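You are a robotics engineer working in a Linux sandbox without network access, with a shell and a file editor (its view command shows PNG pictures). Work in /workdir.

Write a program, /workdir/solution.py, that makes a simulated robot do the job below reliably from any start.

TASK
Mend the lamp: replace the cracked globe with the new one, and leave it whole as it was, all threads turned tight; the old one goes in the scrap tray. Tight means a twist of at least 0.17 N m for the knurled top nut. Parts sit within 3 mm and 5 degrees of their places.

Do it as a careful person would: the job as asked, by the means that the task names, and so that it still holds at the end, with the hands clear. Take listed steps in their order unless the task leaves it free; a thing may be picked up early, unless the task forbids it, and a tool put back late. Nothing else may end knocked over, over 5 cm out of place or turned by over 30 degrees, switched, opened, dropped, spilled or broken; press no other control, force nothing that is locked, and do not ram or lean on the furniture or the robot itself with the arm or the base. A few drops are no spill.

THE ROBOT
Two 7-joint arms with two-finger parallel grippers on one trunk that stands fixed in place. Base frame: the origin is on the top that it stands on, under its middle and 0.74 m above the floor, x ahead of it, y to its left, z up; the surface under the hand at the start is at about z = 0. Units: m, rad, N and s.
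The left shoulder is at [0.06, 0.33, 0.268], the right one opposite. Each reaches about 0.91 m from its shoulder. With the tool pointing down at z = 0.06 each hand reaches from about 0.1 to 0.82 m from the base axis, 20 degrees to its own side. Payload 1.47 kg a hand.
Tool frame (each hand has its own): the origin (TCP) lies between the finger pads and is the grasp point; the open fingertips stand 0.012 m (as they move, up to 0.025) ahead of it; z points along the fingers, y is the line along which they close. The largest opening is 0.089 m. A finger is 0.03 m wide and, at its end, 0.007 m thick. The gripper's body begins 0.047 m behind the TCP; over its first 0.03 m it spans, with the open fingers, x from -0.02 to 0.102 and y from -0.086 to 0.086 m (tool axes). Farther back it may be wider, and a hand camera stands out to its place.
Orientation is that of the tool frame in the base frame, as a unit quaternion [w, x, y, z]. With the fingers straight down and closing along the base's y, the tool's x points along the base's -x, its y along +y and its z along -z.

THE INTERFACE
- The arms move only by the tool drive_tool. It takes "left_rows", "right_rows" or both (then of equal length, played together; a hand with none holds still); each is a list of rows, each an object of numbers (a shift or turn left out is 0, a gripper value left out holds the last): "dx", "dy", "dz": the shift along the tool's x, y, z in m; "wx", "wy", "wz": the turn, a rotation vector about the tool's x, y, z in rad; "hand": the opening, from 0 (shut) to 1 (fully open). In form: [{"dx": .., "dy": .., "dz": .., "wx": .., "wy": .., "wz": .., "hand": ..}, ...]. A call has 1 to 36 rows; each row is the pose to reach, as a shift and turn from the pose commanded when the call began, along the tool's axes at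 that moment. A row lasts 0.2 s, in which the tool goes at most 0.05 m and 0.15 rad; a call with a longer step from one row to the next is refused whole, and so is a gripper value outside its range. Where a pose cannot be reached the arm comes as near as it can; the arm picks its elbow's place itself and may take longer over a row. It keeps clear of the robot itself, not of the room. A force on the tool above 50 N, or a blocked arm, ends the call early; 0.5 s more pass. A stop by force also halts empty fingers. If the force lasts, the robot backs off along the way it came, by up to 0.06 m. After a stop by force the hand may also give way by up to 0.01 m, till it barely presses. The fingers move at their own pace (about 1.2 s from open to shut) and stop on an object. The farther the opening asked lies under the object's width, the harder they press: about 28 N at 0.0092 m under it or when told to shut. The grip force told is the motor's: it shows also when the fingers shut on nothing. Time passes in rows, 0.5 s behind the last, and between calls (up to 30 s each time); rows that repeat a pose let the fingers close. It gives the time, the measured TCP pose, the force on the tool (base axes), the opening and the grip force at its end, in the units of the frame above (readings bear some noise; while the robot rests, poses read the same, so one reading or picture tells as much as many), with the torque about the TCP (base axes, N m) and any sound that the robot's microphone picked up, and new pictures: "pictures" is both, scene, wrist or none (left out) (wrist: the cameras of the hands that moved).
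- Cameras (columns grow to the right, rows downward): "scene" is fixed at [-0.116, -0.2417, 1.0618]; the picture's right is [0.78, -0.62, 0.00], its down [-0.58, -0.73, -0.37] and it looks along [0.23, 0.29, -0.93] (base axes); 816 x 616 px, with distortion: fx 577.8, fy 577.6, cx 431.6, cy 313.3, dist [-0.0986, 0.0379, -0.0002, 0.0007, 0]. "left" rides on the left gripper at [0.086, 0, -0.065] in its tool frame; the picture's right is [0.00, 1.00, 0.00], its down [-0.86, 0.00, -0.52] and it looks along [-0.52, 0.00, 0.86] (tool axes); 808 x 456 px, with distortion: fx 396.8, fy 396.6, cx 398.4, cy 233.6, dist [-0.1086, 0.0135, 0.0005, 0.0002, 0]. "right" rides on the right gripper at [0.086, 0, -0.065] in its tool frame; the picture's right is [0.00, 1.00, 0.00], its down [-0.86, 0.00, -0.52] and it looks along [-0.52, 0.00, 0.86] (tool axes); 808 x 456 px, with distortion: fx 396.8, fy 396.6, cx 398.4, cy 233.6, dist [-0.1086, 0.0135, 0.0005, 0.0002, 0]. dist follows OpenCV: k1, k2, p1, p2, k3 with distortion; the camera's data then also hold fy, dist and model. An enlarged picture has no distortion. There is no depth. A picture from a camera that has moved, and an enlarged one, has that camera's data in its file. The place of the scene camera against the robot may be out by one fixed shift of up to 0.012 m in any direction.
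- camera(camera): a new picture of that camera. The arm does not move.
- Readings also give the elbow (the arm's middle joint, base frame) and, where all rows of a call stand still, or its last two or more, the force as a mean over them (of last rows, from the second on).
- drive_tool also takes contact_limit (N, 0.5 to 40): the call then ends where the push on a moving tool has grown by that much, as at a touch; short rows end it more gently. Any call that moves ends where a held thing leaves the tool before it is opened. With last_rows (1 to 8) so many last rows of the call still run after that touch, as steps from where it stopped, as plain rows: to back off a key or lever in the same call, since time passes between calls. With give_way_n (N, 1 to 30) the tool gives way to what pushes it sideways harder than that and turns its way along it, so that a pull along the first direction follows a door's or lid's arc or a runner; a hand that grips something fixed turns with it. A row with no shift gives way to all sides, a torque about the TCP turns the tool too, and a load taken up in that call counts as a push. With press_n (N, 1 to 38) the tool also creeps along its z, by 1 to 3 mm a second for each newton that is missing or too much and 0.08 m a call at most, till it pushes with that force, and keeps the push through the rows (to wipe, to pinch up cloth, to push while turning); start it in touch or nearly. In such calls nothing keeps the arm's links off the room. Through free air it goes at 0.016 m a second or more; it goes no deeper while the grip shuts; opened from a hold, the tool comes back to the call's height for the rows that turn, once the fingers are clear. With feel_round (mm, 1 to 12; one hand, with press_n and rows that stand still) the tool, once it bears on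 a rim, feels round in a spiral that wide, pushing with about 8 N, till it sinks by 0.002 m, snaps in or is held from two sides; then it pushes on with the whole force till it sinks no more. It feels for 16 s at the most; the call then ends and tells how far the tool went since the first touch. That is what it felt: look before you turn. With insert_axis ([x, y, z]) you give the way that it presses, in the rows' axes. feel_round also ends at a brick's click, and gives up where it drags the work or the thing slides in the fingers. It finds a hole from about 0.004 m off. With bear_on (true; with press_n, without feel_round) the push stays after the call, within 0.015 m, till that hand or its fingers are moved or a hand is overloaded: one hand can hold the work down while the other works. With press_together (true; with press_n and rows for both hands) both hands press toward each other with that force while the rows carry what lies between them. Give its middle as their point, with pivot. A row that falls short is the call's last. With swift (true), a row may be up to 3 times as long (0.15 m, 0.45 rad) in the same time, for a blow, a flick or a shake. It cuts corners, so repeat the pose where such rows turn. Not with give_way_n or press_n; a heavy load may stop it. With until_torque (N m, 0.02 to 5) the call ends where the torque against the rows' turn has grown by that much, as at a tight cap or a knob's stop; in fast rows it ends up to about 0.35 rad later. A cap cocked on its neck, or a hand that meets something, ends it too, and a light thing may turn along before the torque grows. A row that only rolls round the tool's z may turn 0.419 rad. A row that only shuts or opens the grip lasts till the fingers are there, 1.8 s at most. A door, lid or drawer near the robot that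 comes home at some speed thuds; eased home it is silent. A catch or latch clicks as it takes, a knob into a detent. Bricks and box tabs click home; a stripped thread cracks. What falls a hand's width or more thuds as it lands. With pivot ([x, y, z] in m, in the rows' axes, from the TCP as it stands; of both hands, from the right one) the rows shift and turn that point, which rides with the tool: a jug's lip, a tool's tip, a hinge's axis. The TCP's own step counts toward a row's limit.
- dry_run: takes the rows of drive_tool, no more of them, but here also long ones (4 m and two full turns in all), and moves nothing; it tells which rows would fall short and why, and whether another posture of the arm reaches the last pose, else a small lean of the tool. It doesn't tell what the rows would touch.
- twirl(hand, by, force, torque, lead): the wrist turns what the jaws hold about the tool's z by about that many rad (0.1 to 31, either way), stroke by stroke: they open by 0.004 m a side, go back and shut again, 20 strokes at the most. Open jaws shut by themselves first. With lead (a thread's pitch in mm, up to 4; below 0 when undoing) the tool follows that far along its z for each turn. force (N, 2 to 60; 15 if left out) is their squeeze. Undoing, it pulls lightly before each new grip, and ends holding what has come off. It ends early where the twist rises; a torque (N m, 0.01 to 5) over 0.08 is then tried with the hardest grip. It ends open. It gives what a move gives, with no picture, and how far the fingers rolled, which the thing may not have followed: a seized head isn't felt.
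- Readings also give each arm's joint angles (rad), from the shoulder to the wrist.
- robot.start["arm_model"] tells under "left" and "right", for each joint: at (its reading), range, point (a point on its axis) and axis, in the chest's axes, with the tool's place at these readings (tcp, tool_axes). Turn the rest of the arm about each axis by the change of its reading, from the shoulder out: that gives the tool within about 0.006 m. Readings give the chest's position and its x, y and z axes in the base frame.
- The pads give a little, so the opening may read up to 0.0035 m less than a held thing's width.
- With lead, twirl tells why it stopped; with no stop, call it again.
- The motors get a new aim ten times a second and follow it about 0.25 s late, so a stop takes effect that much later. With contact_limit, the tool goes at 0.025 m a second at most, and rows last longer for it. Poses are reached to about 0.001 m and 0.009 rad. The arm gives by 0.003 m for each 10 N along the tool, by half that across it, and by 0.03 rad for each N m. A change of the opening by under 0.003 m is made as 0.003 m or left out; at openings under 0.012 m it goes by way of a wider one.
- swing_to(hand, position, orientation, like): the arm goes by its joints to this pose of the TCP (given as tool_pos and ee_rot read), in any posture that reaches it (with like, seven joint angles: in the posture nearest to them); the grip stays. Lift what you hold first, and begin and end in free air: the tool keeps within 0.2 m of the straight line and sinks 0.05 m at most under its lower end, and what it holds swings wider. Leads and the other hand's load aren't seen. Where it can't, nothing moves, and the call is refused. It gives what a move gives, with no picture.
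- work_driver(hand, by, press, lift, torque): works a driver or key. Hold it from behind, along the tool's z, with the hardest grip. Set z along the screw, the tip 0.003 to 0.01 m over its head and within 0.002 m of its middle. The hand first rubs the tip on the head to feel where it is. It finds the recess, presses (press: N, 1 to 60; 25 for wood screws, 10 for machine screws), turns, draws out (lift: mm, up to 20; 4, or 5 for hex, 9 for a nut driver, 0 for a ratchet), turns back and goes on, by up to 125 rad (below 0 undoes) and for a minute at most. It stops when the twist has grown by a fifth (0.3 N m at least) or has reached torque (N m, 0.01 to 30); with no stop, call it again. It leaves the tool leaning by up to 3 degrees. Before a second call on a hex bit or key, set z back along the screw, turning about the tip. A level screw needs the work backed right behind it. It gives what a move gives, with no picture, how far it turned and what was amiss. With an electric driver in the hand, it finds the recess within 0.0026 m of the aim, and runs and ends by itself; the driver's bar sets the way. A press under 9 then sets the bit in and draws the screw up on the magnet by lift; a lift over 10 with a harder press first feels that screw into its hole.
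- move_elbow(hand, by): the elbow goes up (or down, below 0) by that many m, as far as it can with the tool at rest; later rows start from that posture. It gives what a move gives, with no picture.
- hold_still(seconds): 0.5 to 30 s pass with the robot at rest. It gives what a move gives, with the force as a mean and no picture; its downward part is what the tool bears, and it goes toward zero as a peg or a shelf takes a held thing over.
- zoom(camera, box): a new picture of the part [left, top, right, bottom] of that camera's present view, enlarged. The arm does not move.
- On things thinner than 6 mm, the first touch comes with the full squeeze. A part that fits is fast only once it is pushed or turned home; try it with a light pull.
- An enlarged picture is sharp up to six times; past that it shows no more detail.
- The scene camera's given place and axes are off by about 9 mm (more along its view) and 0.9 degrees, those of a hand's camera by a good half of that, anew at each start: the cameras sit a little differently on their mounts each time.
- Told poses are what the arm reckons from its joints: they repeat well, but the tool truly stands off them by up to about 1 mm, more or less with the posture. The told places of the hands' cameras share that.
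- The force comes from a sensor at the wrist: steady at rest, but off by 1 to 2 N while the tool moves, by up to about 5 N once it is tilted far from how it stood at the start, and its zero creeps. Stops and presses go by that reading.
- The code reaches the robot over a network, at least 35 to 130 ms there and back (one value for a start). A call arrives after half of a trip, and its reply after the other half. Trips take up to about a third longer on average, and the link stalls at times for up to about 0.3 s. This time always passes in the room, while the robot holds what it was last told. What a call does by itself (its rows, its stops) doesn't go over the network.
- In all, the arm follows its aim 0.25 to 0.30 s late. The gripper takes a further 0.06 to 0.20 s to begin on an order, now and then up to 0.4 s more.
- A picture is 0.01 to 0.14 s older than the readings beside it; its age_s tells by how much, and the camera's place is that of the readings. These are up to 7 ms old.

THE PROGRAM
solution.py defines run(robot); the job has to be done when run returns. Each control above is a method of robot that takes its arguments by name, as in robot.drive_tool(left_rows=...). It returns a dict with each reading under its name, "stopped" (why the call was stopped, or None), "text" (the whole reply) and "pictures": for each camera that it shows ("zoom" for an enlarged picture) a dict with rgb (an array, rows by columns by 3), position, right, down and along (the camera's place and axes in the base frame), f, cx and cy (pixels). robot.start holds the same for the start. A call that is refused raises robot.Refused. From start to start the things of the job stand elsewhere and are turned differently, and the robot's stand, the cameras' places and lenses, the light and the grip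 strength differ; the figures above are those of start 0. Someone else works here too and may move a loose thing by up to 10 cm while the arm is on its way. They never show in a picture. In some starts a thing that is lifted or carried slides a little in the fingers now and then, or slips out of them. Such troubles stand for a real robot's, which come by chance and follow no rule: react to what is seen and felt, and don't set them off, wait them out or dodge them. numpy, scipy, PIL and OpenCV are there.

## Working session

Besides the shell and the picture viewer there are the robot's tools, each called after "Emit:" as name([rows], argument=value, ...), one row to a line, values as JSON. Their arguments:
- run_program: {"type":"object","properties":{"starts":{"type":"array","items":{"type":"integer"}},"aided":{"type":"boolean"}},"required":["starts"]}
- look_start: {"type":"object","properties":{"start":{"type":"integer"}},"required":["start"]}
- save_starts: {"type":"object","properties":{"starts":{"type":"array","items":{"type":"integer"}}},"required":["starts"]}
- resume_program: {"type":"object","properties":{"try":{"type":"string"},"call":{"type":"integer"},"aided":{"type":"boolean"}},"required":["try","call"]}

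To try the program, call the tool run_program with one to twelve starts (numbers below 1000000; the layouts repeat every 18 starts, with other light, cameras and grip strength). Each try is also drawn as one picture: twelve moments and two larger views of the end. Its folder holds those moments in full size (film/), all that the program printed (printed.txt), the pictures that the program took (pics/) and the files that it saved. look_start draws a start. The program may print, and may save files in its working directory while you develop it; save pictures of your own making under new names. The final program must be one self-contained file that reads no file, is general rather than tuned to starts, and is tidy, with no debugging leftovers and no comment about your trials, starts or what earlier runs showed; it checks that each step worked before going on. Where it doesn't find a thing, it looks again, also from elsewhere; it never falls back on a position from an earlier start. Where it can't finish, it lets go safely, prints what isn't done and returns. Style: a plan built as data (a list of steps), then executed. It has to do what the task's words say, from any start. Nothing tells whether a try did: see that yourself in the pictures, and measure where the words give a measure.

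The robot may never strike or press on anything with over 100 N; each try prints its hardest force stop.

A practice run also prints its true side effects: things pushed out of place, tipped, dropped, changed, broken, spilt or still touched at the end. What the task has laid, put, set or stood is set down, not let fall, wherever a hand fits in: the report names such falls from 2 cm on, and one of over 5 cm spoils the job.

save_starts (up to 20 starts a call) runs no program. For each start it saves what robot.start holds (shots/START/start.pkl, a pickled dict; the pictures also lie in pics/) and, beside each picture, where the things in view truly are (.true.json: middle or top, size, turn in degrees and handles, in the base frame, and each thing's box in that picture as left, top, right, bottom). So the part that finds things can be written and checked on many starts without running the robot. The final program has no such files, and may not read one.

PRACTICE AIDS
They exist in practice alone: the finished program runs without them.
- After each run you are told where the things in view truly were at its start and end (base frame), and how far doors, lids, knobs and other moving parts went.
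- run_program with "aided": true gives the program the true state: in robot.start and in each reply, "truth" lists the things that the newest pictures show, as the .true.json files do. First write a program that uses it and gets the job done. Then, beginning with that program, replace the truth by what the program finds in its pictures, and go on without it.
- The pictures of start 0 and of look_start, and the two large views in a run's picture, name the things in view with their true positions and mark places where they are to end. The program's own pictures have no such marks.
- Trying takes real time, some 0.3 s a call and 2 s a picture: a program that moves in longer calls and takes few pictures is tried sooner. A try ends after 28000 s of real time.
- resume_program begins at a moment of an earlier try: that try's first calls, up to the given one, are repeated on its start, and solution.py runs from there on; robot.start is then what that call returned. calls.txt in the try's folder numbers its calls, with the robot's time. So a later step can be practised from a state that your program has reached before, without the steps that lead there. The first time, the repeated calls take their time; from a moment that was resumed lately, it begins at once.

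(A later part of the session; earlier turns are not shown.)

View /workdir/dev/m.png

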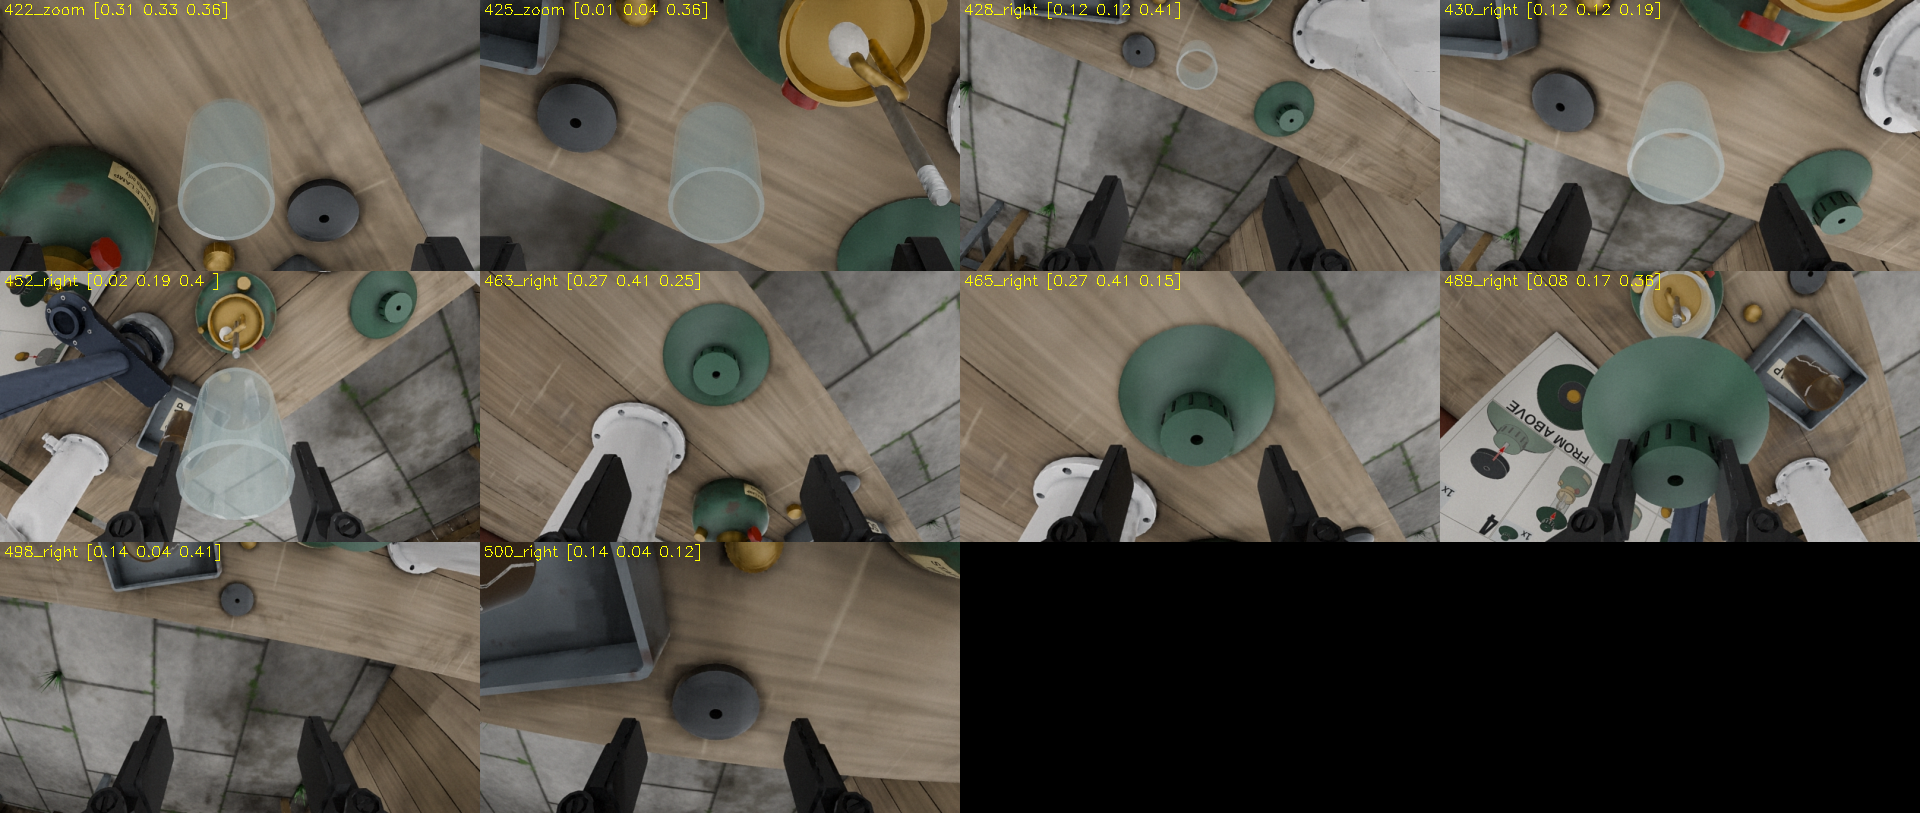

